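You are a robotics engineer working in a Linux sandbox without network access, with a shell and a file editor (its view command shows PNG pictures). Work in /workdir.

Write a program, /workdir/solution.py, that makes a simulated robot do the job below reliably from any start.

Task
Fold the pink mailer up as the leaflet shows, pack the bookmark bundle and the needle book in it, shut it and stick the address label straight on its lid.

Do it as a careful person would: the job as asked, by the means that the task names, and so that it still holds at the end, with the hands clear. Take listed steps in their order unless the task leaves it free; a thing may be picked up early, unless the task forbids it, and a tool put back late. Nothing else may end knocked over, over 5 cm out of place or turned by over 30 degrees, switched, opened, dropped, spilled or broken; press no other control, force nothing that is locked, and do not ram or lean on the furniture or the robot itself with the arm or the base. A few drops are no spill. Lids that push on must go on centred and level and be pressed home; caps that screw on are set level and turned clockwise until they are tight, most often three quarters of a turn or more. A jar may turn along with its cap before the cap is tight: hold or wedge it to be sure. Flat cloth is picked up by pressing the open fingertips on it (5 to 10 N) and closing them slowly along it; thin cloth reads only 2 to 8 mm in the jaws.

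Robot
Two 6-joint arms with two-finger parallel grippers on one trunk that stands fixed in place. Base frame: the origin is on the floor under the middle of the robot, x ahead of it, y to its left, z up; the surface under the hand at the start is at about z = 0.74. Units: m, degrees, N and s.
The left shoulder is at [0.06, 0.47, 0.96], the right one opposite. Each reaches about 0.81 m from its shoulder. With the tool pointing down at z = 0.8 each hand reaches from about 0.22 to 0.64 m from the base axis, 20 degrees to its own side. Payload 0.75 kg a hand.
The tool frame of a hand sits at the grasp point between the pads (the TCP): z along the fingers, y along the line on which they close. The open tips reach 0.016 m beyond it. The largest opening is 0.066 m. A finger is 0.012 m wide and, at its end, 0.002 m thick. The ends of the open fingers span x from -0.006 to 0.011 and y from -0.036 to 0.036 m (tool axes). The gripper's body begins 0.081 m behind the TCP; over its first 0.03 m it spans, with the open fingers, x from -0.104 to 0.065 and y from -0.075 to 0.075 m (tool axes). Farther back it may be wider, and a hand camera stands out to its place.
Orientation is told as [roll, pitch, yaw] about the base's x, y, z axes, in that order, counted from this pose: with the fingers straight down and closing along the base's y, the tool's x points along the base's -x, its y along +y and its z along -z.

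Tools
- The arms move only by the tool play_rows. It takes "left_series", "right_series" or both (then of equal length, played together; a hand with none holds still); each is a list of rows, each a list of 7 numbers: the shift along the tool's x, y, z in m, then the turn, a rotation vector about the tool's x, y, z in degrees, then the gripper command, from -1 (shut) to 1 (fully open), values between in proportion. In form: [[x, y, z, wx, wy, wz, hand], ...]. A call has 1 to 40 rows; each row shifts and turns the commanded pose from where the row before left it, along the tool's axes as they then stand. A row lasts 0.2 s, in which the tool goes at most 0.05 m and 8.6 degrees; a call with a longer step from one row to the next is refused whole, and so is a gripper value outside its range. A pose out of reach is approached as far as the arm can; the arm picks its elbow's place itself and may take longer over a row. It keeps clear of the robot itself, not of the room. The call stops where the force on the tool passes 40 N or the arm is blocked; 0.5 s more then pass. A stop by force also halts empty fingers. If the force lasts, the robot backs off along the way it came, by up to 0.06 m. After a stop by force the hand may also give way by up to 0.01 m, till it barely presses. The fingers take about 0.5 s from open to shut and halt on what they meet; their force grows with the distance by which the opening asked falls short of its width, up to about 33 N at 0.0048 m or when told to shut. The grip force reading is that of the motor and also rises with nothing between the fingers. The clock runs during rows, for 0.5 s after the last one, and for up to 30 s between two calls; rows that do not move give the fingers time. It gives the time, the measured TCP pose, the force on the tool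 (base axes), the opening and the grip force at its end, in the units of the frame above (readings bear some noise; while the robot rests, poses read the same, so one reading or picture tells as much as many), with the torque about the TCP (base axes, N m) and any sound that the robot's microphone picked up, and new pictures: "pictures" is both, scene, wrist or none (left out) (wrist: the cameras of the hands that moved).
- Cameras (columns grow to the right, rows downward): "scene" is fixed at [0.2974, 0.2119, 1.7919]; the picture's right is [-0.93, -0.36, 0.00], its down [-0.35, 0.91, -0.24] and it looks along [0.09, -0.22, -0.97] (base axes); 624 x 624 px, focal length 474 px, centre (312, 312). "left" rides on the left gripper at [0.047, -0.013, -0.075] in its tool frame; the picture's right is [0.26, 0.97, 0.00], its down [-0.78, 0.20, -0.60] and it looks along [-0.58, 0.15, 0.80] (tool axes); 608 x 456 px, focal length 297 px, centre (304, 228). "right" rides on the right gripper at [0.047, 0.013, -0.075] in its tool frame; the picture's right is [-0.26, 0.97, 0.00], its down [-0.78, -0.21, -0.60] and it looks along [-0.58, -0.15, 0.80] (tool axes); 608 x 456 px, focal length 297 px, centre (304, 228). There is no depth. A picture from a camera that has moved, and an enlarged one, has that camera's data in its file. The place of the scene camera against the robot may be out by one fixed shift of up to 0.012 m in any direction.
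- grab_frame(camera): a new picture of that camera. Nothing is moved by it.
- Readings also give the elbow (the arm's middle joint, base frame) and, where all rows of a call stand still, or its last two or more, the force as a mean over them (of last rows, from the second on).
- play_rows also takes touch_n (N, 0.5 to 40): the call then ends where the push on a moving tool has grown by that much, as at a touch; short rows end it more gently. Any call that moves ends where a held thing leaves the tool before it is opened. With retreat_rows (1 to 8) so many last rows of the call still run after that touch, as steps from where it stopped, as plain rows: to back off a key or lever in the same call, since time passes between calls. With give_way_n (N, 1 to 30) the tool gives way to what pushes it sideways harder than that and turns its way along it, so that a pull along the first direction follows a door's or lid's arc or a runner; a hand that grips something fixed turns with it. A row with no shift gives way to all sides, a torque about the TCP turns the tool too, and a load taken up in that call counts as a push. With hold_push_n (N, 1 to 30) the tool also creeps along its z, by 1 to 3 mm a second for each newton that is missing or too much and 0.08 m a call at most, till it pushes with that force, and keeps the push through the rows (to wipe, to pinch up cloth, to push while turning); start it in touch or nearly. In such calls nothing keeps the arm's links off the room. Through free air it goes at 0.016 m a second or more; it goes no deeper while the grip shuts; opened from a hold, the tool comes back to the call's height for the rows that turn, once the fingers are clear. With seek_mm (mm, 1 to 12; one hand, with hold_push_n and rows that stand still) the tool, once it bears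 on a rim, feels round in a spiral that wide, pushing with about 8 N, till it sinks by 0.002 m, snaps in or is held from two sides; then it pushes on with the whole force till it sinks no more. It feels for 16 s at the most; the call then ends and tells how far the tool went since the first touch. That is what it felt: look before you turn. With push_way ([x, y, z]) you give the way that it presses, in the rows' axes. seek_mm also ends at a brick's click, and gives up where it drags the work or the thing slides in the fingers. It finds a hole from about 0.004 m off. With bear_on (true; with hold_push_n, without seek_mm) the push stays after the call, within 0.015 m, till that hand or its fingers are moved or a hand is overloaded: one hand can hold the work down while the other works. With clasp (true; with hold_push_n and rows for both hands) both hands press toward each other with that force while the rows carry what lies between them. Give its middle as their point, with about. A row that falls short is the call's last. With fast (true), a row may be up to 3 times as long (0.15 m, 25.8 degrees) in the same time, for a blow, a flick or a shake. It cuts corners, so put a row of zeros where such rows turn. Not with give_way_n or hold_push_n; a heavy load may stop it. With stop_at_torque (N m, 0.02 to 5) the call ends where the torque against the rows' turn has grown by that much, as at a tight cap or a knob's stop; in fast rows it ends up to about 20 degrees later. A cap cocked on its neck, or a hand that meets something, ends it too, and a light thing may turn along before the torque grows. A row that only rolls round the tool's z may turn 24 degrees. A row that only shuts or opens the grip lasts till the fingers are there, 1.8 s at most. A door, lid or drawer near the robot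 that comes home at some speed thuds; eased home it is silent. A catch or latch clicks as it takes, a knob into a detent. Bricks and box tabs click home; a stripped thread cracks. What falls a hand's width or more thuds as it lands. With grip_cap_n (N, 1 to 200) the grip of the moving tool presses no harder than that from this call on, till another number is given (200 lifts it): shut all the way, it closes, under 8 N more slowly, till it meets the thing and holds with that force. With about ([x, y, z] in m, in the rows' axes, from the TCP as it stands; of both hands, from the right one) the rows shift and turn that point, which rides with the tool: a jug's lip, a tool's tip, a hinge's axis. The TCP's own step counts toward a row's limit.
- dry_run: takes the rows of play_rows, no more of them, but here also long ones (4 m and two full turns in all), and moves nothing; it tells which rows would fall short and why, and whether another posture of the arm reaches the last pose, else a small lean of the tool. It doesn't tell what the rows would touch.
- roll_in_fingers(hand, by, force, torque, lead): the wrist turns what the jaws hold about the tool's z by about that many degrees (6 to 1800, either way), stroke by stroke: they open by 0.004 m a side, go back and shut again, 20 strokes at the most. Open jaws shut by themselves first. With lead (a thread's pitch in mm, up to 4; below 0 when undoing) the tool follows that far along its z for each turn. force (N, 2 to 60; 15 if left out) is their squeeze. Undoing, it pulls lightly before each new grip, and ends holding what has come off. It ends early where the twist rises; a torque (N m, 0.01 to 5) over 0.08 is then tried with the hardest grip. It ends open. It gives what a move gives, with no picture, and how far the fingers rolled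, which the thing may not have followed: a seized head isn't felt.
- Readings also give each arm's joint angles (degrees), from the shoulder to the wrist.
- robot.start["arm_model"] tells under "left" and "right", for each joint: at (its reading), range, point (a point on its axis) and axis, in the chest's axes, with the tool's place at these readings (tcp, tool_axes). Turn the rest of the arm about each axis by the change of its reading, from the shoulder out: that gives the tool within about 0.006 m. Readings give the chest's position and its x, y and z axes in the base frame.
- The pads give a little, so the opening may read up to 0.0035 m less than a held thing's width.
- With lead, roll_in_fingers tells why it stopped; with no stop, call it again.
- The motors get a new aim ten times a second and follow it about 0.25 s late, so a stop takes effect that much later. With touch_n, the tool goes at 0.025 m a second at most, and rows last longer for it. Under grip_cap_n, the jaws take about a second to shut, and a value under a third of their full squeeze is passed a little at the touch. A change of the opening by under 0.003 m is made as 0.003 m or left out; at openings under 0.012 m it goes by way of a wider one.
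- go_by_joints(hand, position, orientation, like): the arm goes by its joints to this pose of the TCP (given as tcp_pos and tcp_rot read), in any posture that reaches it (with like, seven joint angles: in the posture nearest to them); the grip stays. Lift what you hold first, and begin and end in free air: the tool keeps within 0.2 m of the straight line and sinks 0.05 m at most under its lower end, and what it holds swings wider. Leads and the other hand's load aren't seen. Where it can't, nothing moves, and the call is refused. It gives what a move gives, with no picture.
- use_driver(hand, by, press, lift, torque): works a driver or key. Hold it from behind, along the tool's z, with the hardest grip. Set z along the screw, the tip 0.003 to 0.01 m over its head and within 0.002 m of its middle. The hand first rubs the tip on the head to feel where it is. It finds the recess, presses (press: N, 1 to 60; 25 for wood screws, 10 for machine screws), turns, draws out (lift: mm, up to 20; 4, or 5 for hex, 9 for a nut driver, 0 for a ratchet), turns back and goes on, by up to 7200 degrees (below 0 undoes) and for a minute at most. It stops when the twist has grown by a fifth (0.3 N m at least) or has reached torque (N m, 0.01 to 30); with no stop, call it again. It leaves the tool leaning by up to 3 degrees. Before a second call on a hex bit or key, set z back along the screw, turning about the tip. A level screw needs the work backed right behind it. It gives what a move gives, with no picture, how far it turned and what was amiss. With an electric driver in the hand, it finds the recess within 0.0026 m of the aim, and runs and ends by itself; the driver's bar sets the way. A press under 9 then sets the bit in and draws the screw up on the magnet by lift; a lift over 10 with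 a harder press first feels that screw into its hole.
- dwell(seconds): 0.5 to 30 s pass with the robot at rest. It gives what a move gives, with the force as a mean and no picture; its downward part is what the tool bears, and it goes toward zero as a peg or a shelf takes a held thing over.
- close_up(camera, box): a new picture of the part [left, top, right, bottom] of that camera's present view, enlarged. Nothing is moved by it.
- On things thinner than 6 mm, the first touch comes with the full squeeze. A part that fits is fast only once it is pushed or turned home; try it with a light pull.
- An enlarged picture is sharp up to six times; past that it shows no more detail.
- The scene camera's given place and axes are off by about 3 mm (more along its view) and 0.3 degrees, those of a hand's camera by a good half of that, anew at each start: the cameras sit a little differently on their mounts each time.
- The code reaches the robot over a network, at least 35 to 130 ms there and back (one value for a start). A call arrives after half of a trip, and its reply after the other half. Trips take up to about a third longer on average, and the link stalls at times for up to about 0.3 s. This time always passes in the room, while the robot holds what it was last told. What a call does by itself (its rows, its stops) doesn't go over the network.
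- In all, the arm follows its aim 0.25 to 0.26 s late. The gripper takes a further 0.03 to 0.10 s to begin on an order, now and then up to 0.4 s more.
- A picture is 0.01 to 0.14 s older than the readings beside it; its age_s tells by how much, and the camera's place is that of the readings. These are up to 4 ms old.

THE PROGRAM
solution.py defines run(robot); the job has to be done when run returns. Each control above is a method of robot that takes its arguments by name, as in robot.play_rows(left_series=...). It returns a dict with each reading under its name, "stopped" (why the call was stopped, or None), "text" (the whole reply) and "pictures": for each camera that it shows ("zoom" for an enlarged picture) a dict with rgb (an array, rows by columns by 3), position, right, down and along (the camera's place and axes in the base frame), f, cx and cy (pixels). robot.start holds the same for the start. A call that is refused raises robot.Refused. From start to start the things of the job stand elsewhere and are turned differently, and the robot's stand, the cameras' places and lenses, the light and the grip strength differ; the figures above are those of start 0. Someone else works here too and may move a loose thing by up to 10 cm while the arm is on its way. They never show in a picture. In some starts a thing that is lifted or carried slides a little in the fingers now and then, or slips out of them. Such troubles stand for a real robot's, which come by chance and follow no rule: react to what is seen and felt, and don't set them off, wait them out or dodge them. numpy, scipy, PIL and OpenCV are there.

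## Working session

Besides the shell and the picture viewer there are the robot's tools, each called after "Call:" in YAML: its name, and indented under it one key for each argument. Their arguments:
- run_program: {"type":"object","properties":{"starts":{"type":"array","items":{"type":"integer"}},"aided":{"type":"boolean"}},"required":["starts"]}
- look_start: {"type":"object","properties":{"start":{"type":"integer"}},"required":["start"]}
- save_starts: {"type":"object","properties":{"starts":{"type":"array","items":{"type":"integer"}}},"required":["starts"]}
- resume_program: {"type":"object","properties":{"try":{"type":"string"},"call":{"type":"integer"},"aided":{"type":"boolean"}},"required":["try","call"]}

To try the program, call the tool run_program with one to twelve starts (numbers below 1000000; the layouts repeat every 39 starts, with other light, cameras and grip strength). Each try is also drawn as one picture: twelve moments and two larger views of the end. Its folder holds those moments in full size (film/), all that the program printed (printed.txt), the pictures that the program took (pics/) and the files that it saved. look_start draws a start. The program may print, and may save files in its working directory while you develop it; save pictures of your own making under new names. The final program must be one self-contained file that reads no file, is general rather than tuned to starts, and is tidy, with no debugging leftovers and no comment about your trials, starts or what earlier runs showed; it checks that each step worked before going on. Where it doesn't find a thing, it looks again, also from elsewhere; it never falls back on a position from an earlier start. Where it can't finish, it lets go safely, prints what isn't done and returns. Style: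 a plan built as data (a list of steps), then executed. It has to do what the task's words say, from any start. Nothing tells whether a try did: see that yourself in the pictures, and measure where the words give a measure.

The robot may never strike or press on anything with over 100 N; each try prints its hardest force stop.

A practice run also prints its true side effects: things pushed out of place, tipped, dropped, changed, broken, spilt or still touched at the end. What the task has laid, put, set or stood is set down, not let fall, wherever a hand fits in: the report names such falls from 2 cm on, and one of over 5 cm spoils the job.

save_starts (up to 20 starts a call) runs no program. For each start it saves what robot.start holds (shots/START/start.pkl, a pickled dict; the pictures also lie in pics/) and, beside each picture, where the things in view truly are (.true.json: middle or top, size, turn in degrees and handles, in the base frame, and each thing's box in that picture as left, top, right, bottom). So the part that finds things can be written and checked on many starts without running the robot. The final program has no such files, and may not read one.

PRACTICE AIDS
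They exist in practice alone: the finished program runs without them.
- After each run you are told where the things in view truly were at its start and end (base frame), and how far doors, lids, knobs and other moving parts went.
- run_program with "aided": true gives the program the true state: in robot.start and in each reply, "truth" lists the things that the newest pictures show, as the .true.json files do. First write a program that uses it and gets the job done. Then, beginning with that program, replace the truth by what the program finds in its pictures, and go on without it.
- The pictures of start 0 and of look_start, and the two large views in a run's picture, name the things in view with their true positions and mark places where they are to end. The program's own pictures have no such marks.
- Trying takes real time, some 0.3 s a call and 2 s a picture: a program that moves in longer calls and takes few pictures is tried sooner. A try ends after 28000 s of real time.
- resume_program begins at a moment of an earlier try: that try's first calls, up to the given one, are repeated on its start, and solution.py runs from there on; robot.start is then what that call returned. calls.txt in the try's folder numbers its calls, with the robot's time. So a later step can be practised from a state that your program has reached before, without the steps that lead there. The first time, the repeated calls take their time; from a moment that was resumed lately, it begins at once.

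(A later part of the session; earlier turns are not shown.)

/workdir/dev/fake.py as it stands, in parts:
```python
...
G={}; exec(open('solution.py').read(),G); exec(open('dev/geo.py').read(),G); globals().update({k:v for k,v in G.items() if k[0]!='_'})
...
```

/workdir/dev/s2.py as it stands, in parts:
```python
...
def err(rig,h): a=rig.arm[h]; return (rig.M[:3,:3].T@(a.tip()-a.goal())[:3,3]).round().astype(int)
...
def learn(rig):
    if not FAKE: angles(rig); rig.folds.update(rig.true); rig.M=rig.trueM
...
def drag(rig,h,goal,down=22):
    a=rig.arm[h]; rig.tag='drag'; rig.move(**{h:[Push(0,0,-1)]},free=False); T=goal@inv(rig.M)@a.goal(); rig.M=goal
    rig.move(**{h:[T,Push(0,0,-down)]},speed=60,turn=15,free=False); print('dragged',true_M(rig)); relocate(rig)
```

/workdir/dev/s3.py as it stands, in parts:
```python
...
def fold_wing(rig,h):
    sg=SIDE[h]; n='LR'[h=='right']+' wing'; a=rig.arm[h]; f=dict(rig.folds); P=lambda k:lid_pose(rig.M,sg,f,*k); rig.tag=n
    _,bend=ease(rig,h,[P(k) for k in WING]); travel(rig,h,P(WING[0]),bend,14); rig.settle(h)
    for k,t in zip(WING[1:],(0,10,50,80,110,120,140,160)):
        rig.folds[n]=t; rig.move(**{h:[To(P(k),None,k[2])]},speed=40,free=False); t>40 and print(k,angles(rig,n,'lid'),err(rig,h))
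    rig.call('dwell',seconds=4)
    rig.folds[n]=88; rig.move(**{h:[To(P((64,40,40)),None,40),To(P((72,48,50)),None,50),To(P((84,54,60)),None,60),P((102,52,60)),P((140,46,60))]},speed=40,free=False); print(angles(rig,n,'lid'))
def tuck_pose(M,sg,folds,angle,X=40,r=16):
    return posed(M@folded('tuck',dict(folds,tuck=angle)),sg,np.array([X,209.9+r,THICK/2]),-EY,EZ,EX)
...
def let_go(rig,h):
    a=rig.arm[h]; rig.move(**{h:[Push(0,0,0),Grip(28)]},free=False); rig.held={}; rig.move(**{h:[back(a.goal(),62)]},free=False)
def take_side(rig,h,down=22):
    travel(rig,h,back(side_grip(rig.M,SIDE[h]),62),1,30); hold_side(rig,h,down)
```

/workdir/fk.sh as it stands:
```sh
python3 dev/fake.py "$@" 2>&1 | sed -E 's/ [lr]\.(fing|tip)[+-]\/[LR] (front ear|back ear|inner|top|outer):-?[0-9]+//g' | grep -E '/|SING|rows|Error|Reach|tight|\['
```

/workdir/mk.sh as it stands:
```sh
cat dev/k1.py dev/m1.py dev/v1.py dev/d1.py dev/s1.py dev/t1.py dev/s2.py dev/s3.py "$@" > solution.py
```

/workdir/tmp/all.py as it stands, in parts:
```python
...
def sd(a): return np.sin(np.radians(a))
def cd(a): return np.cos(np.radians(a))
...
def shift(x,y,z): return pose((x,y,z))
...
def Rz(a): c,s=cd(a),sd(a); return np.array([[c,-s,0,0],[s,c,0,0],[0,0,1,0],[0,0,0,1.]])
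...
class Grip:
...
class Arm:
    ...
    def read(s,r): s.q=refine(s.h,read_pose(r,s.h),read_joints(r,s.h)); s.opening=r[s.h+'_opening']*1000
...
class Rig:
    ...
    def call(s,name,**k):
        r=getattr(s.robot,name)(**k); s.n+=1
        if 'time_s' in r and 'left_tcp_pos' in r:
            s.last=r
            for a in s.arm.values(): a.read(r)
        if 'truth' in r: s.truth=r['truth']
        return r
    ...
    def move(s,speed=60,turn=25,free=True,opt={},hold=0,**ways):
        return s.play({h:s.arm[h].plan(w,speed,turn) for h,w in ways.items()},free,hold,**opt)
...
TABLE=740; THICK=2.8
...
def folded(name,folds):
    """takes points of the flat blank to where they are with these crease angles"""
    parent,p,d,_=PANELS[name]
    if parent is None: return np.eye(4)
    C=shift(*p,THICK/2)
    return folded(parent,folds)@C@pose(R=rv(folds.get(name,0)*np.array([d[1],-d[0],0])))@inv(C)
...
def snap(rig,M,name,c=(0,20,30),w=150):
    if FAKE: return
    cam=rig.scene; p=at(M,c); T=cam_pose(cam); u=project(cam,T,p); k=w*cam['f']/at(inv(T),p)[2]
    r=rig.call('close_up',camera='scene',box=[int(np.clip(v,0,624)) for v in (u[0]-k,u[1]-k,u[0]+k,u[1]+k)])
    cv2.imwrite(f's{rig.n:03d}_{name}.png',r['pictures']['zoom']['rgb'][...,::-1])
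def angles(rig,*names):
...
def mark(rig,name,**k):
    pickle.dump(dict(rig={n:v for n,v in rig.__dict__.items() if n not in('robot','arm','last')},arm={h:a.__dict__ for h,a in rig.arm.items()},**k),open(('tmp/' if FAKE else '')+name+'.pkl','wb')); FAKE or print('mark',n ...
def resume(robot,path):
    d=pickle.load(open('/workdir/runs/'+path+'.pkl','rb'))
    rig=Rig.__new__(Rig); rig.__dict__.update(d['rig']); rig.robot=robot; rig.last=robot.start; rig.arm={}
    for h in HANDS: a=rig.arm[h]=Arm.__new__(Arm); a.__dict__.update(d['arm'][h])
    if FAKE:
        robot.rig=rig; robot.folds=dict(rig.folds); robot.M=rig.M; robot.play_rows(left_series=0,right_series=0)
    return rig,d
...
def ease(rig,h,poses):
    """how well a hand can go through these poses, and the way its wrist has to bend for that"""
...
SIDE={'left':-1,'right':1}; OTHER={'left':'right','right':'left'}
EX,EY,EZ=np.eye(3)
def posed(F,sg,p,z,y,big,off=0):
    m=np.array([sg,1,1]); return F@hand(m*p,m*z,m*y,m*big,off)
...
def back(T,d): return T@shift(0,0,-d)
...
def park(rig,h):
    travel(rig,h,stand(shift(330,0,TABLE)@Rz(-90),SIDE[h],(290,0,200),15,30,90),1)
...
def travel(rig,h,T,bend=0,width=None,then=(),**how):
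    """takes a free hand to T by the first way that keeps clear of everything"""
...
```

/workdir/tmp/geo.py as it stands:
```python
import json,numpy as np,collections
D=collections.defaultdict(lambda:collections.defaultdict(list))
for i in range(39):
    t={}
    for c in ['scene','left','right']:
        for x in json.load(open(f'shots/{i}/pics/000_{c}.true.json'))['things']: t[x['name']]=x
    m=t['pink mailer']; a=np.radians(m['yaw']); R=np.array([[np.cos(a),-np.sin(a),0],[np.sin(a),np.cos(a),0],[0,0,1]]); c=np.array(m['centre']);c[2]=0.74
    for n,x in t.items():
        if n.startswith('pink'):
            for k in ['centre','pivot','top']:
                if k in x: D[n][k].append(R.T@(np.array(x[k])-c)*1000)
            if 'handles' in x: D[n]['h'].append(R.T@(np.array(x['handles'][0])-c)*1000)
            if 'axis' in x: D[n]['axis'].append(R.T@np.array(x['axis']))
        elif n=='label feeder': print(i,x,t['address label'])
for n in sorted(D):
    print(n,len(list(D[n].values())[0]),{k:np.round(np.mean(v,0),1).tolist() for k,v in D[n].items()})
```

```bash
cd /workdir; cat dev/t1.py dev/s2.py dev/s3.py dev/e27.py dev/fake.py dev/geo.py; echo ----; cat dev/e23.py dev/e26.py dev/e25.py dev/e24.py
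```

```text
# ---------------------------------------------------------------- free travel
def shell(x,y,z,step=14):
    g=[np.linspace(a,b,int((b-a)/step)+2) for a,b in(x,y,z)]; P=np.array(np.meshgrid(*g)).reshape(3,-1).T
    return P[np.any([(P[:,i]==g[i][0])|(P[:,i]==g[i][-1]) for i in range(3)],0)]
FINGER=np.array([(x,y,-d) for d in(0,10,22,36,53,70,85) for x in np.linspace(np.interp(d,[0,75],[-5.8,-32]),np.interp(d,[0,55,70],[5.8,16,26]),2+d//30) for y in(0,np.interp(d,[0,53,70],[2.2,24,26]))])
BODY=np.vstack([shell((-32,20),(-77,77),(-117,-88)),shell((20,62),(-30,30),(-108,-83)),shell((-122,-60),(-27,27),(-155,-110)),shell((-30,26),(-28,28),(-235,-117),20)])
FOREARM=shell((-25,25),(-25,25),(-300,10),25)
def arm_points(h,q,width):
    L=links(h,q); F=FINGER+[0,max(width,0)/2,0]
    return np.vstack([at(L[5]@TIP,np.vstack([F,F*[1,-1,1],BODY])),at(L[3],FOREARM)])
def inside(poly,P):
    return np.array([cv2.pointPolygonTest(np.array(poly,'f4'),tuple(map(float,p)),False)>=0 for p in P])
def fill(poly,step=8):
    lo,hi=np.min(poly,0),np.max(poly,0); P=np.mgrid[lo[0]:hi[0]:step,lo[1]:hi[1]:step].reshape(2,-1).T
    P=np.vstack([P[inside(poly,P)],samples(poly,step)[0]]); return np.c_[P,np.full(len(P),THICK/2)]
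CARD={n:fill(p[3]) for n,p in PANELS.items()}
LEAFLET=np.array([-sd(60),0,cd(60)]),np.array([575,0,TABLE])
def room_test(rig,h):
    """a function that tells how far an arm posture keeps from everything"""
    b=rig.arm[OTHER[h]]; boxes=[PLATFORM,*rig.things.values()]
    card=cKDTree(np.vstack([at(rig.M@folded(n,rig.folds),P) for n,P in CARD.items()])); other=cKDTree(arm_points(b.h,b.qd+b.off,b.width))
    def room(q,width):
        P=arm_points(h,q,width)
        return min(card.query(P,distance_upper_bound=40)[0].min(),other.query(P,distance_upper_bound=60)[0].min()-15,P[:,2].min()-TABLE,((P-LEAFLET[1])@LEAFLET[0]).min(),*[box_distance(*x,P[:-len(FOREARM)] if x is PLATFORM else P) for x in boxes])
    return room
def travel(rig,h,T,bend=0,width=None,then=(),**how):
    """takes a free hand to T by the first way that keeps clear of everything"""
    a=rig.arm[h]; room=room_test(rig,h); A=a.goal(); out=-SIDE[h]; width=a.width if width is None else width; wide=max(width,a.width)
    q0,q1=a.qd,a.solve(T,np.array([0,0,0,0,bend*90,0]),(0,0,0,1,abs(bend)*100,.3)) if bend else a.solve(T,a.qd)
    def near(T,q):
        yield []
        for S in(up(T,60),back(T,60),shift(0,60*out,70)@T,shift(-50,40*out,80)@T,up(back(T,70),80),shift(-30,130*out,130)@T):
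            try: v=a.solve(S,q)
            except OutOfReach: continue
            if np.abs(v-q).max()<60: yield [v]
    def aside(q): return np.r_[-8*out,-5,100,q[3:]]
    routes=[[*u,*v,q1] for u in near(A,q0) for v in near(T,q1)]
    routes+=[[*u,aside((u or [q0])[0]),aside((v or [q1])[0]),*v,q1] for u in near(A,q0) for v in near(T,q1)]
    routes.sort(key=lambda r:np.abs(np.diff([q0,*r],axis=0)*[2,2,2,1,1,.5]).max(1).sum()+10*len(r))
    ends=[(a.tip(q)[:3,3],room(q+a.off,wide)-3) for q in(q0,q1)]; best=(-999,None); legs={}
    def leg(p,q):
        key=p.tobytes()+q.tobytes()
        if key not in legs:
            legs[key]=min(room(x+a.off,wide)-min(25,*[r+.2*np.linalg.norm(a.tip(x)[:3,3]-e) for e,r in ends]) for x in a.swing(p,q))
        return legs[key]
    for r in routes:
        margin=np.inf
        for p,q in zip([q0,*r],r):
            margin=min(margin,leg(p,q))
            if margin<=best[0]: break
        else: best=margin,r
        if best[0]>=0: break
    if best[0]<0: print('tight way',h,getattr(rig,'tag',''),round(best[0]))
    return rig.move(**{h:[Grip(width,1),*[Joints(q) for q in best[1]],*then]},**how)
def relocate(rig):
    if not FAKE: angles(rig,'back'); rig.M=rig.trueM
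FRONT=[(0,150,26,5,42,-15,66),(1,124,26,4,42,-15,66),(0,105,44,5,42,-15,66),(26,104,46,15,34,-8,66),(10,104,46,-3,38,-15,66),(10,72,46,-3,36,-15,66),(30,68,50,0,22,0,66),(45,62,51,0,10,20,50),(61,60,51,0,2,30,28),(77,60,51,0,0,32,22),(92,60,51,0,-4,32,22)]
def over(t): return t,np.interp(t,[45,75],[58,48]),52,0,np.interp(t,[45,60,90,139,154],[10,2,-8,-31,-44]),np.interp(t,[45,60],[22,30]),np.interp(t,[45,60,90,130],[50,28,28,31])
def hold(rig,h,k,force,bend):
    press(rig,h,stand(rig.M,SIDE[h],*k),force,bend); relocate(rig); print('holder',at(inv(rig.M),rig.arm[h].tip()[:3,3]).round(1))
def front_wall(rig,h):
    o=OTHER[h]; sg=SIDE[h]; a=rig.arm[h]; M=rig.M; n='LR'[h=='right']
    rig.tag='off'; let_up(rig,o); park(rig,o); relocate(rig); M=rig.M
    rig.tag='pry'; pry(rig,h,n+' front ear',lambda t,w:pry_pose(M,sg,(134.6,-77),EX,53,EY,0,t,w),53,6,28,1); relocate(rig); M=rig.M
    rig.tag='near'; travel(rig,h,shift(0,-30*sg,60)@wall_pose(M,sg,'front',*FRONT[0]),-1); hold(rig,o,((30,0,3),20,-25,-120),25,1)
    rig.move(**{h:[up(wall_pose(rig.M,sg,'front',*FRONT[0]),4)]}); rig.settle(h); a.extra=0; mark(rig,'under')
    swing_wall(rig,h,'front',FRONT); a.extra=0; rig.folds[n+' front ear']=5
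    rig.move(**{h:[To(wall_pose(rig.M,sg,'front',*FRONT[-3]),(0,0,0),28),To(wall_pose(rig.M,sg,'front',*FRONT[-4])@shift(0,0,0),None,50),wall_pose(rig.M,sg,'front',38,62,51,0,16,15,50)]},free=False); rig.folds['front']=46; print(angles(rig)); mark(rig,'lifted')
    rig.tag='hop'; let_up(rig,o); hold(rig,o,((72,21,3),45,0,100),26,1)
    swing_wall(rig,h,'front',[over(t) for t in(51,63,77,91,105,118,131,141,150,154,154)],4,None,.6); mark(rig,'f150')
def front_end(rig,h,goal):
    o=OTHER[h]; sg=SIDE[h]; a=rig.arm[h]
    rig.call('dwell',seconds=30); a.extra=0
    swing_wall(rig,h,'front',[over(125),over(91)],0,88); relocate(rig)
    K=lambda M,Z,w:wall_pose(M,sg,'front',87,48,50,Z,0,30,w)
    rig.move(**{h:[To(K(rig.M,-8,19),(0,0,0),19)]},free=False); rig.tag='off'; let_up(rig,o,up(rig.arm[o].goal(),70))
    rig.held={h:2.8}; rig.move(**{h:[To(K(rig.M,0,2.8),None,3),Grip(0,4)]},speed=20,free=False); rig.M=goal
    rig.tag='square'; rig.move(**{h:[K(goal,0,2.8)]},speed=30,turn=10,free=False,hold=2); rig.held={}
    rig.move(**{h:[Grip(30),back(K(goal,0,2.8),60)]},free=False); print(angles(rig)); mark(rig,'frontdone')
EARS=[(155,-32,14),(116,-32,14),(120,6,26),(110,26,34),(92,32,38),(76,31,37),(72,34,30),(65,28,24),(61,17,13)]
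def ear_pose(M,sg,wall,angle,X,Z,w): return wall_pose(M,sg,wall,angle,X,28,Z-w,0,32,w)
def hook_pose(M,sg,X,Z,slope):
    """the lower pad's tip at X, Z; the fingers point inward and down by slope"""
    return posed(M,sg,np.array([X,0,Z]),-cd(slope)*EX-sd(slope)*EZ,sd(slope)*EX-cd(slope)*EZ,EY,33)
def roll_pose(M,sg,X,Z,slope,w):
    """the inner pad's tip at X, Z"""
    return posed(M,sg,np.array([X,-3,Z]),-cd(slope)*EX-sd(slope)*EZ,sd(slope)*EX-cd(slope)*EZ,-EY,-w/2)
HOOK=[(223,4,57),(204,4,55),(189,14,46),(177,38,35),(151,69,28),(122,87,28),(92,92,28),(130,83,28),(165,60,30),(215,62,34)]
ROLL=[(205,68,84,66),(170,76,80,66),(135,90,74,66),(100,88,72,66),(80,84,72,66),(67,72,72,62),(61,56,72,52),(53,44,76,54),(62,39,84,42),(70,36,94,33),(73,34,101,29)]
def err(rig,h): a=rig.arm[h]; return (rig.M[:3,:3].T@(a.tip()-a.goal())[:3,3]).round().astype(int)
def fold_ear(rig,h,wall):
    sg=SIDE[h]; n='LR'[h=='right']+' '+wall+' ear'; a=rig.arm[h]; P=lambda k:ear_pose(rig.M,sg,wall,rig.folds[wall],*k); rig.tag=n
    _,bend=ease(rig,h,[P(k) for k in EARS]); travel(rig,h,P(EARS[0]),bend,14); rig.settle(h)
    rig.move(**{h:[To(P(k),None,k[2]) for k in EARS[1:6]]},speed=50,free=False); rig.folds[n]=90; print(angles(rig,n,wall),err(rig,h))
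    rig.move(**{h:[To(P(k),None,k[2]) for k in EARS[6:8]]},speed=30,free=False); rig.folds[n]=135; print(angles(rig,n,wall),err(rig,h))
    rig.folds[n]=160; rig.move(**{h:[To(P(EARS[8]),None,EARS[8][2])]},speed=15,free=False,hold=3); print(angles(rig,n,wall),err(rig,h),round(a.opening,1)); rig.call('dwell',seconds=5)
    rig.folds[n]=88; rig.move(**{h:[To(P((72,40,36)),None,36),To(P((80,46,43)),None,43),To(P((92,50,50)),None,50),P((110,46,50)),P((140,40,50))]},speed=40,free=False); print(angles(rig))
def learn(rig):
    if not FAKE: angles(rig); rig.folds.update(rig.true); rig.M=rig.trueM
def pry_side(rig,h):
    rig.tag='pry'; pry(rig,h,'LR'[h=='right']+' inner',lambda t,w:pry_pose(rig.M,SIDE[h],(213.3,-22),EX,58,-EY,0,t,w),58,11,29,0); relocate(rig)
def raise_side(rig,h):
    sg=SIDE[h]; n='LR'[h=='right']+' '; a=rig.arm[h]; A=lambda:angles(rig,n+'outer',n+'top',n+'inner','front','back')
    P=lambda k:hook_pose(rig.M,sg,*k); _,bend=ease(rig,h,[P(k) for k in HOOK])
    rig.tag='hook'; travel(rig,h,up(P(HOOK[0]),30),bend,66,[up(P(HOOK[0]),4)]); rig.settle(h)
    rig.move(**{h:[P(k) for k in HOOK[:7]]},speed=50,free=False); print(A(),err(rig,h))
    rig.move(**{h:[P(k) for k in HOOK[7:]]},speed=80,free=False); rig.folds.update({n+'outer':44,n+'top':4,n+'inner':14}); relocate(rig); mark(rig,'hooked'+n[0])
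def roll_side(rig,h):
    sg=SIDE[h]; n='LR'[h=='right']+' '; a=rig.arm[h]; A=lambda:angles(rig,n+'outer',n+'top',n+'inner')
    P=lambda *k:roll_pose(rig.M,sg,*k); _,bend=ease(rig,h,[P(*k) for k in ROLL]); rig.tag='roll'; travel(rig,h,P(*ROLL[0]),bend,66); rig.settle(h)
    rig.folds.update({n+'outer':90,n+'top':10,n+'inner':23}); rig.move(**{h:[To(P(*k),None,k[3]) for k in ROLL[1:5]]},speed=50,free=False); print(A(),err(rig,h))
    rig.folds.update({n+'top':90,n+'inner':31,n+'front ear':90,n+'back ear':90})
    for k in ROLL[5:]: rig.move(**{h:[To(P(*k),None,k[3])]},speed=30,turn=20,free=False); print(k,A(),err(rig,h))
    rig.folds.update({n+'top':90,n+'inner':90}); rig.held={h:9.6}; rig.tag='lock'; mark(rig,'landed'+n[0])
    for k in((76,35,100,24),(80,36,94,16),(83,36,89,10),(83,39,86,10)):
        r=rig.move(**{h:[To(P(*k),None,0),Grip(0,3)]},speed=10,turn=10,free=False,opt=dict(grip_cap_n=24)); print(A(),err(rig,h),round(a.opening,1),heard(r))
        if a.opening<10.5: break
    for k in((83,28,91,10),(83,20,92,10),(83,13,92,10)):
        r=rig.move(**{h:[P(*k)]},speed=15,free=False); print(A(),err(rig,h),round(a.opening,1),heard(r))
    rig.held={}
    rig.move(**{h:[Grip(24),P(84,75,90,10),To(P(85.5,69,90,0),None,0),Grip(0,2)]},free=False,opt=dict(grip_cap_n=200))
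    r=rig.move(**{h:[P(85.5,62,90,0),Push(0,0,-32),Grip(0,2),Push(0,0,0),P(87.4,72,90,0)]},speed=15,free=False); print(A(),heard(r)); mark(rig,'locked'+n[0])
def side_grip(M,sg,tip=25,Y=-6):
    return posed(M,sg,np.array([87.4,Y,20]),sd(tip)*EY-cd(tip)*EZ,EX,-EY)
def hold_side(rig,h,down=10):
    P=side_grip(rig.M,SIDE[h]); rig.tag='holdside'
    rig.move(**{h:[Grip(30,2),back(P,62),P]},free=False); rig.held={h:9.6}; rig.move(**{h:[Grip(0,4),Push(0,0,-down)]},free=False)
def drag(rig,h,goal,down=22):
    a=rig.arm[h]; rig.tag='drag'; rig.move(**{h:[Push(0,0,-1)]},free=False); T=goal@inv(rig.M)@a.goal(); rig.M=goal
    rig.move(**{h:[T,Push(0,0,-down)]},speed=60,turn=15,free=False); print('dragged',true_M(rig)); relocate(rig)
def lid_pose(M,sg,folds,X,Z,w,s=60,phi=28):
    """both pads lie along the lid, the front one's tip at X, s from the hinge and Z before the card"""
    return posed(M@folded('lid',folds),sg,np.array([X,110.5+s,Z-w]),-cd(phi)*EX-sd(phi)*EY,EZ,EY-.3*EX,-w/2)
WING=[(150,-22,14),(114,-22,14),(113,6,26),(103,28,38),(85,35,44),(68,33,42),(64,35,32),(57,28,24),(53,17,13)]
def fold_wing(rig,h):
    sg=SIDE[h]; n='LR'[h=='right']+' wing'; a=rig.arm[h]; f=dict(rig.folds); P=lambda k:lid_pose(rig.M,sg,f,*k); rig.tag=n
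    _,bend=ease(rig,h,[P(k) for k in WING]); travel(rig,h,P(WING[0]),bend,14); rig.settle(h)
    for k,t in zip(WING[1:],(0,10,50,80,110,120,140,160)):
        rig.folds[n]=t; rig.move(**{h:[To(P(k),None,k[2])]},speed=40,free=False); t>40 and print(k,angles(rig,n,'lid'),err(rig,h))
    rig.call('dwell',seconds=4)
    rig.folds[n]=88; rig.move(**{h:[To(P((64,40,40)),None,40),To(P((72,48,50)),None,50),To(P((84,54,60)),None,60),P((102,52,60)),P((140,46,60))]},speed=40,free=False); print(angles(rig,n,'lid'))
def tuck_pose(M,sg,folds,angle,X=40,r=16):
    return posed(M@folded('tuck',dict(folds,tuck=angle)),sg,np.array([X,209.9+r,THICK/2]),-EY,EZ,EX)
def fold_tuck(rig,h):
    sg=SIDE[h]; a=rig.arm[h]; f=dict(rig.folds); P=lambda t,l=f['lid']:tuck_pose(rig.M,sg,dict(f,lid=l),t); rig.tag='tuck'
    T=P(38); _,bend=ease(rig,h,[back(T,55),T,P(75),P(115)]); travel(rig,h,back(T,55),bend,66,[T]); rig.held={h:2.8}; rig.folds['tuck']=38
    rig.move(**{h:[Grip(0,5)]},free=False); print(angles(rig,'tuck','lid'),err(rig,h),a.opening)
    for t in(65,90,105,118):
        rig.folds['tuck']=t; rig.move(**{h:[P(t)]},turn=20,free=False); print(t,angles(rig,'tuck','lid'),err(rig,h),round(a.opening,1))
    rig.call('dwell',seconds=10); rig.folds['tuck']=65; rig.move(**{h:[P(68)]},free=False); rig.held={}
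    rig.move(**{h:[Grip(40),back(P(68),60)]},free=False); print(angles(rig,'tuck','lid'))
def let_go(rig,h):
    a=rig.arm[h]; rig.move(**{h:[Push(0,0,0),Grip(28)]},free=False); rig.held={}; rig.move(**{h:[back(a.goal(),62)]},free=False)
def take_side(rig,h,down=22):
    travel(rig,h,back(side_grip(rig.M,SIDE[h]),62),1,30); hold_side(rig,h,down)
def run(robot):
    rig,_=resume(robot,'057_start24/tray'); G=lambda x,y:shift(x,y,TABLE)@Rz(-90); rig.held={'left':9.6}
    rig.folds.update({'R outer':90,'R top':90,'R inner':90})
    drag(rig,'left',G(335,10)); learn(rig); fold_wing(rig,'right'); learn(rig); mark(rig,'wingR'); fold_tuck(rig,'right'); learn(rig); mark(rig,'tuck')
    let_go(rig,'left'); park(rig,'left'); take_side(rig,'right'); learn(rig); fold_wing(rig,'left'); let_go(rig,'right'); park(rig,'right'); park(rig,'left'); learn(rig); print(angles(rig)); mark(rig,'creased'); snap(rig,rig.M,'box',(0,30,70))
"""offline stand-in: python3 dev/fake.py START [-v] (runs solution.py; checks reach, joints, clearances)"""
import sys,json,glob,pickle,numpy as np
G={}; exec(open('solution.py').read(),G); exec(open('dev/geo.py').read(),G); globals().update({k:v for k,v in G.items() if k[0]!='_'})
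def truth_of(n):
    t={}
    for f in glob.glob(f'shots/{n%39}/pics/*.true.json'):
        d=json.load(open(f)); t.update({x['name']:x for x in (d if isinstance(d,list) else d['things'])})
    return list(t.values())
class Fake:
    def __init__(s,n,verbose=True):
        s.start=pickle.load(open(f'shots/{n%39}/start.pkl','rb')); s.start['truth']=truth_of(n); s.things=things_of(s.start['truth'])
        s.r=dict(s.start); s.rows=0; s.folds={}; s.M=None; s.verbose=verbose; s.log=[]
    def watch(s,rig,steps):
        s.rig=rig; o=[]; worst={}; new=dict(getattr(rig,'folds',{})); M=getattr(rig,'M',None); n=len(next(iter(steps.values())))
        for i in sorted(set(list(range(0,n,2))+[n-1])):
            t=(i+1)/n; st={h:((steps[h][i][0],steps[h][i][1]) if h in steps else (rig.arm[h].qd,rig.arm[h].width)) for h in HANDS}
            st={h:(q,w if w>0 or not hasattr(rig,'held') else rig.held.get(h,0)) for h,(q,w) in st.items()}
            f={k:s.folds.get(k,0)*(1-t)+v*t for k,v in new.items()}
            for k,d in clearances(st,between(s.M,M,t) if s.M is not None else M,f,s.things).items(): worst[k]=min(worst.get(k,99),d)
        s.folds=new; s.M=M; s.rows+=n
        for h,p in steps.items():
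            Q=np.array([x[0] for x in p]); m=np.abs(Q[:,4]).min(); o.append(h[0]+(f' SING{m:.0f}' if m<12 else '')+(str(Q[-1].round().astype(int)) if '-q' in sys.argv else ''))
        lim=lambda k:-4.6 if 'tip' in k[0] and not k[1].startswith('r.') else -1.9 if 'fing' in k[0] and not k[1].startswith('r.') else 15 if k[1]=='robot' or k[1].startswith('r.') else 5
        bad={k:d for k,d in worst.items() if d<lim(k)}; tag=getattr(rig,'tag','') or 'line%d'%next(f.lineno for f in __import__('inspect').stack() if f.function not in('watch','play','move','settle','together'))
        s.log.append((tag,bad))
        if s.verbose and (bad or '-v' in sys.argv or 'SING' in ''.join(o)): print('  ',tag,n,*o,*[f'{a}/{b}:{d:.0f}' for (a,b),d in bad.items()])
    def play_rows(s,**k):
        for h in HANDS:
            if h+'_series' in k:
                a=s.rig.arm[h]; T=fk(h,a.qd); sg=-1 if h=='left' else 1
                s.r[h+'_tcp_pos']=T[:3,3]/1000; s.r[h+'_tcp_rot']=Rotation.from_matrix(T[:3,:3]@DOWN).as_euler('xyz',degrees=True)
                s.r[h+'_joint angles']=np.insert(a.qd*[sg,1,1,sg,1,sg],2,0); s.r[h+'_opening']=max(a.width,getattr(s.rig,'held',{}).get(h,0))/1000
        return dict(s.r,text='',stopped=None)
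    def dwell(s,**k): return dict(s.r,text='',stopped=None)
G['FAKE']=True
if __name__=='__main__':
    G['print']=(lambda *a,**k:print(*a) if len(a)>1 and isinstance(a[1],str) and a[1] in HANDS else None) if '-p' in sys.argv else lambda *a,**k:print(*a) if isinstance(a[0],str) and a[0]=='tight way' else None
    f=Fake(int(sys.argv[1])); G['run'](f); print('rows',f.rows)
def box_pts(x,y,z,step=8):
    g=[np.linspace(a,b,max(2,int(abs(b-a)/step)+1)) for a,b in (x,y,z)]; P=np.array(np.meshgrid(*g)).reshape(3,-1).T
    return P[np.any([(P[:,i]==g[i][0])|(P[:,i]==g[i][-1]) for i in range(3)],0)]
def cyl_pts(r,z0,z1,step=12):
    a=np.arange(0,360,30); return np.array([(r*cd(t),r*sd(t),z) for z in np.arange(z0,z1+1,step) for t in a])
def finger_pts():
    P=[]
    for d in np.r_[0:20:2,20:89:4]:
        y0=np.interp(d,[0,25,75,88],[0,1,6,6]); y1=np.interp(d,[0,53,70,88],[2.2,24,26,26]); x0=np.interp(d,[0,75,88],[-5.8,-32,-32]); x1=np.interp(d,[0,55,70,88],[5.8,16,26,26])
        P.append(box_pts((x0,x1),(y0,y1),(-d,-d),3 if d<20 else 6) if d==0 else np.array([(x,y,-d) for x in np.linspace(x0,x1,5) for y in (y0,y1)]+[(x,y,-d) for x in (x0,x1) for y in np.linspace(y0,y1,4)[1:-1]]))
    return np.vstack(P)
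FP=finger_pts()
BODYD={'rail':box_pts((-32,20),(-77,77),(-117,-88)),'cam':box_pts((20,62),(-30,30),(-108,-83)),'D405':np.vstack([box_pts((-122,-60),(-27,27),(-155,-110)),box_pts((-60,-30),(-20,20),(-135,-110))]),'wrist':cyl_pts(33,-235,-117)-[2.5,0,0]}
def hand_pts(h,q,w):
    L=links(h,q); T=L[5]@TIP; w=max(w,0)/2; o={}
    for n,s in(('-',-1),('+',1)):
        P=(FP+[0,w,0])*[1,s,1]; k=P[:,2]>-11; o['tip'+n]=at(T,P[k]); o['fing'+n]=at(T,P[~k])
    for n,P in BODYD.items(): o[n]=at(T,P)
    o['fore']=at(L[3],cyl_pts(30,-300,10,20))
    return o
def poly_sd(poly,P):
    poly=np.array(poly,float); a=poly; b=np.roll(poly,-1,0); e=b-a; w=P[:,None]-a
    t=np.clip((w*e).sum(2)/(e*e).sum(1),0,1); d=np.linalg.norm(w-t[...,None]*e,axis=2).min(1)
    c=((a[:,1]>P[:,None,1])!=(b[:,1]>P[:,None,1]))&(w[...,0]<e[:,0]*w[...,1]/np.where(e[:,1]==0,1e-9,e[:,1]))
    return np.where(c.sum(1)%2==1,-d,d)
def panel_dist(name,T,P):
    Q=at(inv(T),P); z=np.abs(Q[:,2]-THICK/2)-THICK/2; k=z<20
    if not k.any(): return 20
    d=poly_sd(PANELS[name][3],Q[k,:2]); z=z[k]; out=np.where((d>0)|(z>0),np.hypot(np.maximum(d,0),np.maximum(z,0)),np.maximum(d,z)).min()
    s=Q[k,2][(d<0)&(z<12)]-THICK/2
    if len(s) and s.min()<0<s.max(): out=min(out,max(d[z<5].min() if (z<5).any() else -3,-min(-s.min(),s.max())-1.4))
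    return out
def box_dist(T,half,P):
    d=np.abs(at(inv(T),P))-half; return (np.linalg.norm(np.maximum(d,0),axis=1)+np.minimum(d.max(1),0)).min()
def clearances(state,M,folds,things={},hands=HANDS):
    """state: hand -> (q,width). returns {(what,what):distance}"""
    pts={h:hand_pts(h,*state[h]) for h in state}; o={}
    Ts={n:M@folded(n,folds) for n in PANELS} if M is not None else {}
    for h in hands:
        for n,P in pts[h].items():
            key=h[0]+'.'+n; o[key,'table']=P[:,2].min()-TABLE
            o[key,'robot']=box_dist(shift(-140,0,825),np.array([300,700,35]),P)
            for t,(T,half) in things.items(): o[key,t]=box_dist(T,half,P)
            for p,T in Ts.items(): o[key,p]=panel_dist(p,T,P)
    if len(state)==2:
        names=list(pts['right']); B=np.vstack(list(pts['right'].values())); lab=np.repeat(range(len(names)),[len(p) for p in pts['right'].values()]); tree=cKDTree(B)
        for n,P in pts['left'].items():
            d,j=tree.query(P); o['l.'+n,'r.'+names[lab[j[d.argmin()]]]]=d.min()-5
    return o
def things_of(truth):
    o={}
    for t in truth:
        c=np.array(t.get('centre',t.get('top',[0,0,0])))*1000; T=shift(c[0],c[1],TABLE)@Rz(t.get('yaw',0))
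        if t['name']=='address label': o['feeder']=(T@shift(0,36,38),np.array([60,71,38]))
        if t['name']=='white order tray': o['tray']=(T@shift(0,0,10),np.array([85,115,11]))
    return o
----
def run(robot):
    rig,d=resume(robot,'031_start24/pinched'); h='left'; goal=shift(370,40,TABLE)@Rz(-90)
    slide(rig,h,((0,-18,3),38,-75,-90),goal); overfold_back(rig,h)
    rig.folds.update({'back':87,'lid':-31,'L back ear':-20,'R back ear':-20}); learn(rig)
    front_wall(rig,h); front_end(rig,h,goal); rig.folds.update({'front':87,'L front ear':-20,'R front ear':-20}); learn(rig)
    hold(rig,'right',((55,-4,3),32,-5,-140),25,1)
    fold_ear(rig,'left','front'); learn(rig); fold_ear(rig,'left','back'); learn(rig); mark(rig,'ears')
    raise_side(rig,'left')
    rig.move(left=[Grip(40),up(rig.arm[h].goal(),70)],free=False); print(angles(rig))
def run(robot):
    rig,_=resume(robot,'056_start24/rollR'); G=lambda y:shift(370,y,TABLE)@Rz(-90)
    roll_side(rig,'right'); park(rig,'right'); drag(rig,'left',G(20)); learn(rig); mark(rig,'tray'); snap(rig,rig.M,'box')
def run(robot):
    rig,_=resume(robot,'052_start24/squeezed'); h='left'; sg=-1; n='L '; a=rig.arm[h]; A=lambda:(angles(rig,n+'outer',n+'top',n+'inner',n+'front ear',n+'back ear') and '',[round(rig.true[n+x],1) for x in('outer','top','inner')])
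    P=lambda k:roll_pose(rig.M,sg,*k)
    for z in(27,23,19,15,11):
        r=rig.move(**{h:[P((84,z,90,10)),Grip(0,1)]},speed=15,turn=20,free=False); print(z,A(),err(rig,h),round(a.opening,1),heard(r),rig.last['left_contact_force'])
    r=rig.move(**{h:[Grip(24,3)]},free=False); print(A(),err(rig,h),round(a.opening,1),heard(r))
    r=rig.move(**{h:[P((84,75,90,10)),To(P((85.5,70,90,0)),None,0),Grip(0,3)]},opt=dict(grip_cap_n=200)); mark(rig,'caught'); rig.settle(h); print(A(),err(rig,h))
    rig.move(**{h:[P((85.5,62,90,0))]},speed=15,free=False)
    for F in(6,12,18,25):
        r=rig.move(**{h:[Push(0,0,-F)]},free=False); print(F,A(),err(rig,h),heard(r),rig.last['left_contact_force'])
    r=rig.move(left=[Push(0,0,0),up(rig.arm[h].goal(),50)],free=False); print(A(),heard(r))
def run(robot):
    rig,_=resume(robot,'045_start24/ears'); h='left'
    raise_side(rig,'left')
    rig.move(left=[Grip(40),up(rig.arm[h].goal(),70)],free=False); print(angles(rig))
```

View /workdir/tmp/leaf.png

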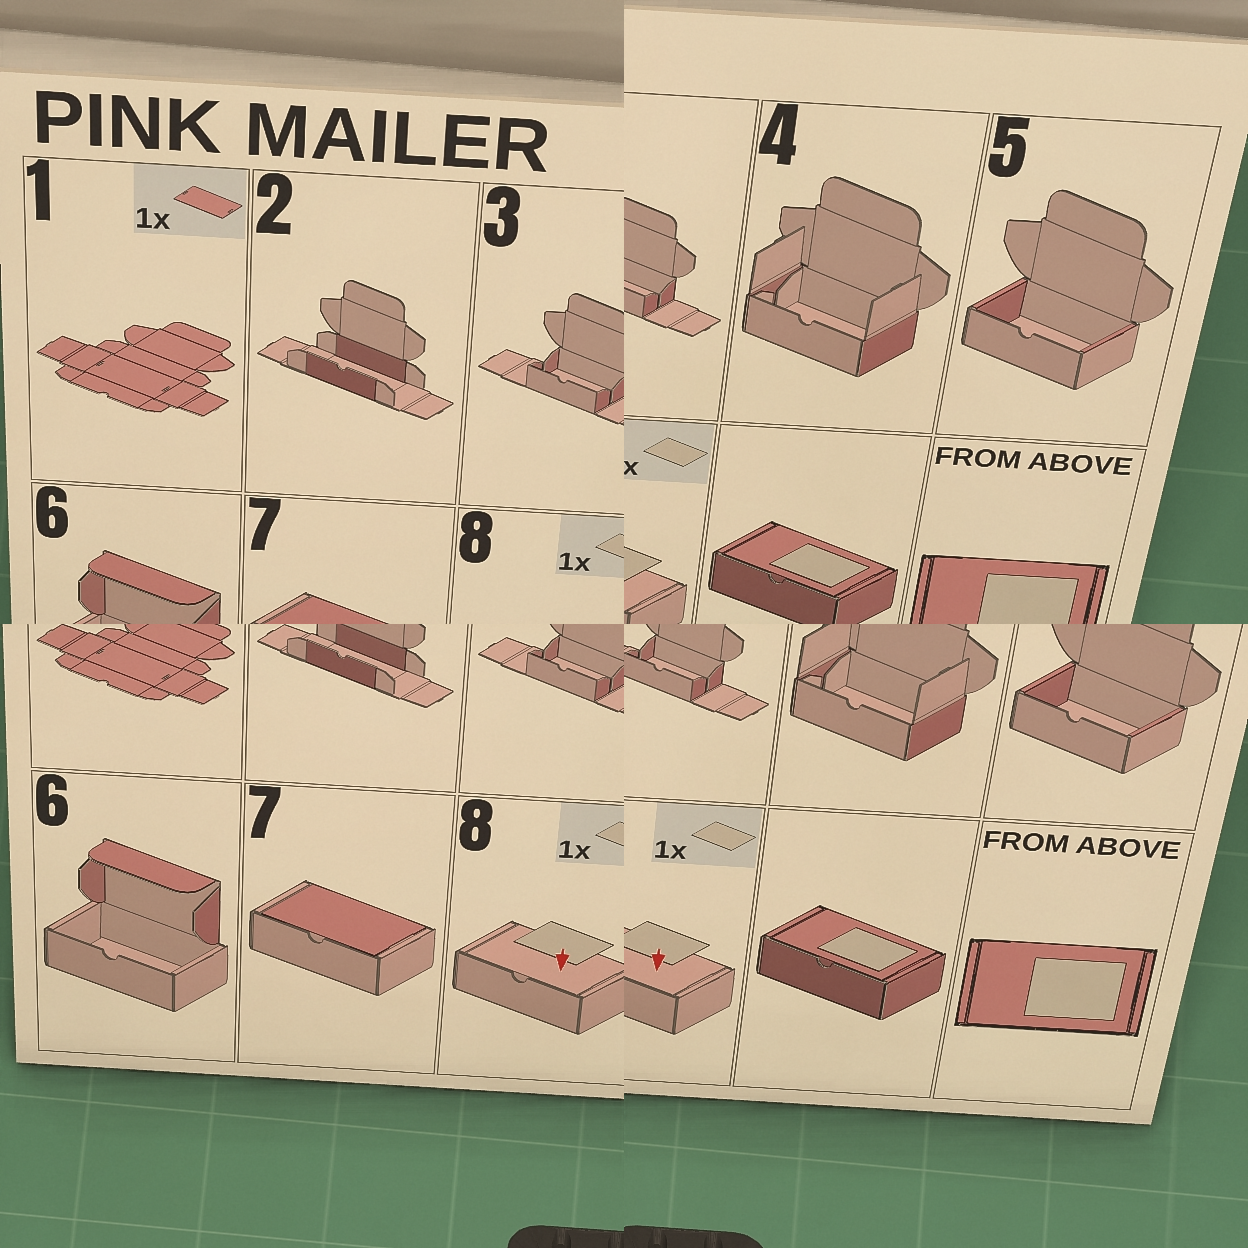

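```bash
cd /workdir; sed -i 's/G(335,10)/G(368,45)/' dev/e27.py; sh mk.sh dev/e27.py; time sh fk.sh 24; ls runs/057_start24 runs/057_start24/film | head -40; cat tmp/lib.py tmp/h2.py tmp/g2.py
```

```text
   R wing 12 r r.cam/feeder:4
   R wing 2 r r.cam/feeder:4
   R wing 3 r r.fing+/R wing:-2
   R wing 3 r r.tip+/R wing:-5
   R wing 3 r r.tip+/R wing:-7
   R wing 2 r r.fing-/lid:-5 r.fing-/R wing:-9
   R wing 1 r r.fing-/lid:-9 r.fing-/R wing:-10
   R wing 1 r r.tip-/R wing:-5 r.fing-/lid:-11 r.fing-/R wing:-10
   R wing 14 r r.tip-/R wing:-6 r.fing-/lid:-9 r.fing-/R wing:-9
  File "/workdir/dev/fake.py", line 38, in <module>
    f=Fake(int(sys.argv[1])); G['run'](f); print('rows',f.rows)
OutOfReach: the right hand cannot reach [459.   5. 957.]
runs/057_start24:
calls.txt
film
film.png
landedR.pkl
lockedR.pkl
pics
printed.txt
s328_box.png
solution.py
tray.pkl

runs/057_start24/film:
00_495s.png
01_521s.png
02_523s.png
03_525s.png
04_527s.png
05_529s.png
06_531s.png
07_534s.png
08_535s.png
09_551s.png
10_551s.png
11_551s.png
import sys,os
os.system('cat dev/k1.py dev/m1.py dev/v1.py dev/d1.py dev/s1.py dev/t1.py dev/s2.py dev/s3.py > tmp/all.py')
import json,glob,pickle
exec(open('tmp/all.py').read()); exec(open('dev/geo.py').read())
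def truth_of(n):
    t={}
    for f in glob.glob(f'shots/{n%39}/pics/*.true.json'):
        d=json.load(open(f)); t.update({x['name']:x for x in (d if isinstance(d,list) else d['things'])})
    return list(t.values())
def sol(h,T):
    qs=[q for q in ik(h,T@inv(TIP)) if np.all(q>LIMITS[:,0]+3) and np.all(q<LIMITS[:,1]-3)]
    return min(qs,key=lambda q:abs(q[3])) if qs else None
def reach(h,T): return np.linalg.norm(at(T,(0,0,-216))-SHOULDER[h])
M0=shift(380,0,TABLE)@Rz(-90)
def cloud(w):
    P=[(FP+[0,max(w,0)/2,0])*[1,s,1] for s in(-1,1)]; P=np.vstack(P); k=P[:,2]>-11
    return P[k],P[~k],np.vstack(list(BODYD.values()))
def clear(T,w,foldsets,M=M0,others=(),skip=(),detail=False):
    """least room of fingers (x2) and body"""
    tip,fing,body=[at(T,P) for P in cloud(w)]; o={'table':body[:,2].min()-TABLE,'robot':box_dist(shift(-140,0,825),np.array([300,700,35]),body)-10}
    for f in foldsets:
        for n in PANELS:
            F=folded(n,f)
            if n in skip or abs(F[2,2]-1)<1e-6: continue
            F=M@F; o[n]=min(o.get(n,99),panel_dist(n,F,body)); o['f.'+n]=min(o.get('f.'+n,99),2*panel_dist(n,F,fing))
    for tree in others: o['hand']=min(o.get('hand',99),tree.query(np.vstack([fing,body]))[0].min()-12)
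    k=min(o,key=o.get)
    return {k:round(v) for k,v in o.items() if v<15} if detail else (o[k],k)
def tree_of(T,w): return cKDTree(at(T,np.vstack(cloud(w))))
def arm_ok(h,T,ys=(-45,15,70),xs=(0,)):
    r=99; br=[]
    for y in ys:
      for x in xs:
        qs=ik(h,shift(x,y,0)@T@inv(TIP))
        if not qs: return -1,0
        br.append([min((q-LIMITS[:,0]).min(),(LIMITS[:,1]-q).min(),abs(q[4])-10,(q[2]-30)/2) for q in qs])
    m=np.min(br,0); return m.max(),(1,-1)[m.argmax()]
exec(open('tmp/lib.py').read())
def search(h,places,tilts,azs,fs,oth,n=6):
  res=[]
  for X,Y in places:
   for tilt in tilts:
    for az in azs:
      for roll in range(-180,180,20):
        T=stand(M0,SIDE[h],(X,Y,3),tilt,az,roll); m,b=arm_ok(h,T)
        if m<5: continue
        c=clear(T,0,fs,others=oth); res.append((round(c[0]),c[1],X,Y,tilt,az,roll,round(m),b,T))
  for r in sorted(res,reverse=True,key=lambda r:r[0])[:n]: print(r[:-1],clear(r[-1],0,fs,others=oth,detail=True))
if __name__=='__main__':
  B=dict(front=82,back=82,lid=-26)
  for k in HOOK+ROLL:
    T=flap_pose(M0,-1,*k); print(k,np.round(arm_ok('left',T)),clear(T,k[3],[B],detail=True))
  for wall in('front','back'):
    for k in EARS:
      T=ear_pose(M0,-1,wall,82,*k); print(k,np.round(arm_ok('left',T)),{a:b for a,b in clear(T,k[2],[B],detail=True).items() if 'f.L '+wall not in a})
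  oth=[tree_of(wall_pose(M0,-1,'front',k[0],max(k[1],60),*k[2:]),k[-1]) for k in FRONT[2::2]]
  search('right',[(15,14),(35,14)],(30,38),(15,30),[dict(back=45,front=f) for f in(105,125,140)],oth)
  oth=[tree_of(flap_pose(M0,-1,*k),k[3]) for k in ROLL[5:]]
  search('right',[(30,-12),(45,-12),(45,0)],(25,32,38),(-5,-20),[B],oth)
exec(open('tmp/h2.py').read().split("if __name__")[0]); M0=shift(370,0,TABLE)@Rz(-90); clear.__defaults__=(M0,)+clear.__defaults__[1:]
B={'back':88,'front':88,'lid':-31,'L back ear':90,'L front ear':90,'L outer':90,'L top':90,'L inner':90,'L wing':12}
oth=[tree_of(roll_pose(M0,1,*k),k[3]) for k in ROLL[4:]]+[tree_of(ear_pose(M0,1,w,88,*k),k[2]) for k in EARS[5::2]+EARS[-1:] for w in('front','back')]
search('left',[(15,0),(25,0),(35,0),(25,-10),(25,10)],(10,15,20,25),(15,0,-20,-40),[B],oth,8)
real	0m1.578s
user	0m1.511s
sys	0m0.116s
```

```bash
cd /workdir; python3 - <<'E'
s=open('dev/s3.py').read()
a=s.index('def tuck_pose'); b=s.index('def let_go')
s=s[:a]+'''def tuck_pose(M,sg,folds,angle,X=52,r=24,phi=25):
    return posed(M@folded('tuck',dict(folds,tuck=angle)),sg,np.array([X,209.9+r,THICK/2]),-cd(phi)*EX-sd(phi)*EY,EZ,EY)
def fold_tuck(rig,h):
    sg=SIDE[h]; a=rig.arm[h]; f=dict(rig.folds); P=lambda t:tuck_pose(rig.M,sg,f,t); rig.tag='tuck'
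    T=P(f['tuck']); _,bend=ease(rig,h,[back(T,55),T,P(75),P(115)]); travel(rig,h,back(T,55),bend,50,[T]); rig.held={h:2.8}
    rig.move(**{h:[Grip(0,5)]},free=False); print(angles(rig,'tuck','lid'),err(rig,h),a.opening)
    for t in(30,60,90,105,120):
        rig.folds['tuck']=t; rig.move(**{h:[P(t)]},turn=20,free=False); print(t,angles(rig,'tuck','lid'),err(rig,h),round(a.opening,1))
    rig.call('dwell',seconds=10); rig.folds['tuck']=65; rig.move(**{h:[P(90),P(68)]},free=False); rig.held={}
    rig.move(**{h:[Grip(30),back(P(68),60)]},free=False); print(angles(rig,'tuck','lid'))
'''+s[b:]
s=s.replace("WING=[(150,-22,14),(114,-22,14),(113,6,26),(103,28,38),(85,35,44),(68,33,42),(64,35,32),(57,28,24),(53,17,13)]","WING=[(150,-22,14),(114,-22,14),(113,16,30),(103,42,50),(85,44,52),(68,35,44),(64,35,32),(57,28,24),(53,17,13)]").replace("s=60,phi=28","s=54,phi=28")
open('dev/s3.py','w').write(s)
E
cat > dev/e27.py <<'E'
def run(robot):
    rig,_=resume(robot,'057_start24/tray'); G=lambda x,y:shift(x,y,TABLE)@Rz(-90); rig.held={'left':9.6}
    rig.folds.update({'R outer':90,'R top':90,'R inner':90})
    drag(rig,'left',G(368,55)); learn(rig); fold_tuck(rig,'right'); learn(rig); mark(rig,'tuck'); fold_wing(rig,'right'); learn(rig); mark(rig,'wingR')
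    let_go(rig,'left'); park(rig,'left'); take_side(rig,'right'); drag(rig,'right',G(368,20)); learn(rig); fold_wing(rig,'left'); let_go(rig,'right'); park(rig,'right'); park(rig,'left'); learn(rig); print(angles(rig)); mark(rig,'creased'); snap(rig,rig.M,'box',(0,30,70))
E
sh mk.sh dev/e27.py; sh fk.sh 24
```

```text
   tuck 33 r SING1
   tuck 5 r r.fing+/tuck:-7
   tuck 8 r r.fing+/tuck:-8
   tuck 8 r r.fing+/tuck:-6
   tuck 8 r r.fing-/tuck:-8
   tuck 4 r r.fing-/tuck:-8
   tuck 4 r r.fing-/tuck:-7
   tuck 12 r r.fing-/tuck:-8
   R wing 36 r SING2
   R wing 4 r r.fing+/R wing:-3
   R wing 1 r r.fing-/lid:-5 r.fing-/R wing:-9
   R wing 1 r r.fing-/lid:-9 r.fing-/R wing:-9
   R wing 1 r r.tip-/R wing:-5 r.fing-/lid:-11 r.fing-/R wing:-10
   R wing 14 r r.tip-/R wing:-6 r.fing-/lid:-9 r.fing-/R wing:-9
   L wing 3 l l.tip-/L wing:-5
rows 366
```

```bash
cd /workdir; sed -i 's/st={h:(q,w if w>0/st={h:(q+rig.arm[h].off,w if w>0/' dev/fake.py; sh fk.sh 24
```

```text
   tuck 33 r SING1
   R wing 36 r SING2
   R wing 4 r r.fing+/R wing:-2
   R wing 3 r r.tip+/R wing:-6
   R wing 1 r r.fing-/lid:-3 r.fing-/R wing:-3
   R wing 1 r r.fing-/lid:-4 r.fing-/R wing:-3
   R wing 1 r r.fing-/lid:-4 r.fing-/R wing:-3
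   R wing 6 l l.D405/robot:13
   R wing 26 l l.D405/robot:13
   holdside 9 r r.fing-/front:-2
   holdside 7 r r.fing-/front:-2
   drag 3 r r.fing-/front:-2
   drag 6 r r.fing-/front:-2
   L wing 16 l r.fing-/front:-2
   L wing 2 l r.fing-/front:-2
   L wing 5 l r.fing-/front:-2
   L wing 4 l l.fing-/L wing:-2 r.fing-/front:-2
   L wing 3 l r.fing-/front:-2
   L wing 3 l l.tip-/L wing:-6 r.fing-/front:-2
   L wing 3 l r.fing-/front:-2
   L wing 1 l l.fing+/lid:-3 l.fing+/L wing:-3 r.fing-/front:-2
   L wing 1 l l.fing+/lid:-4 l.fing+/L wing:-3 r.fing-/front:-2
   L wing 1 l l.fing+/lid:-4 l.fing+/L wing:-3 r.fing-/front:-2
   L wing 14 l r.fing-/front:-2
   L wing 6 r r.fing-/front:-2
rows 366
```

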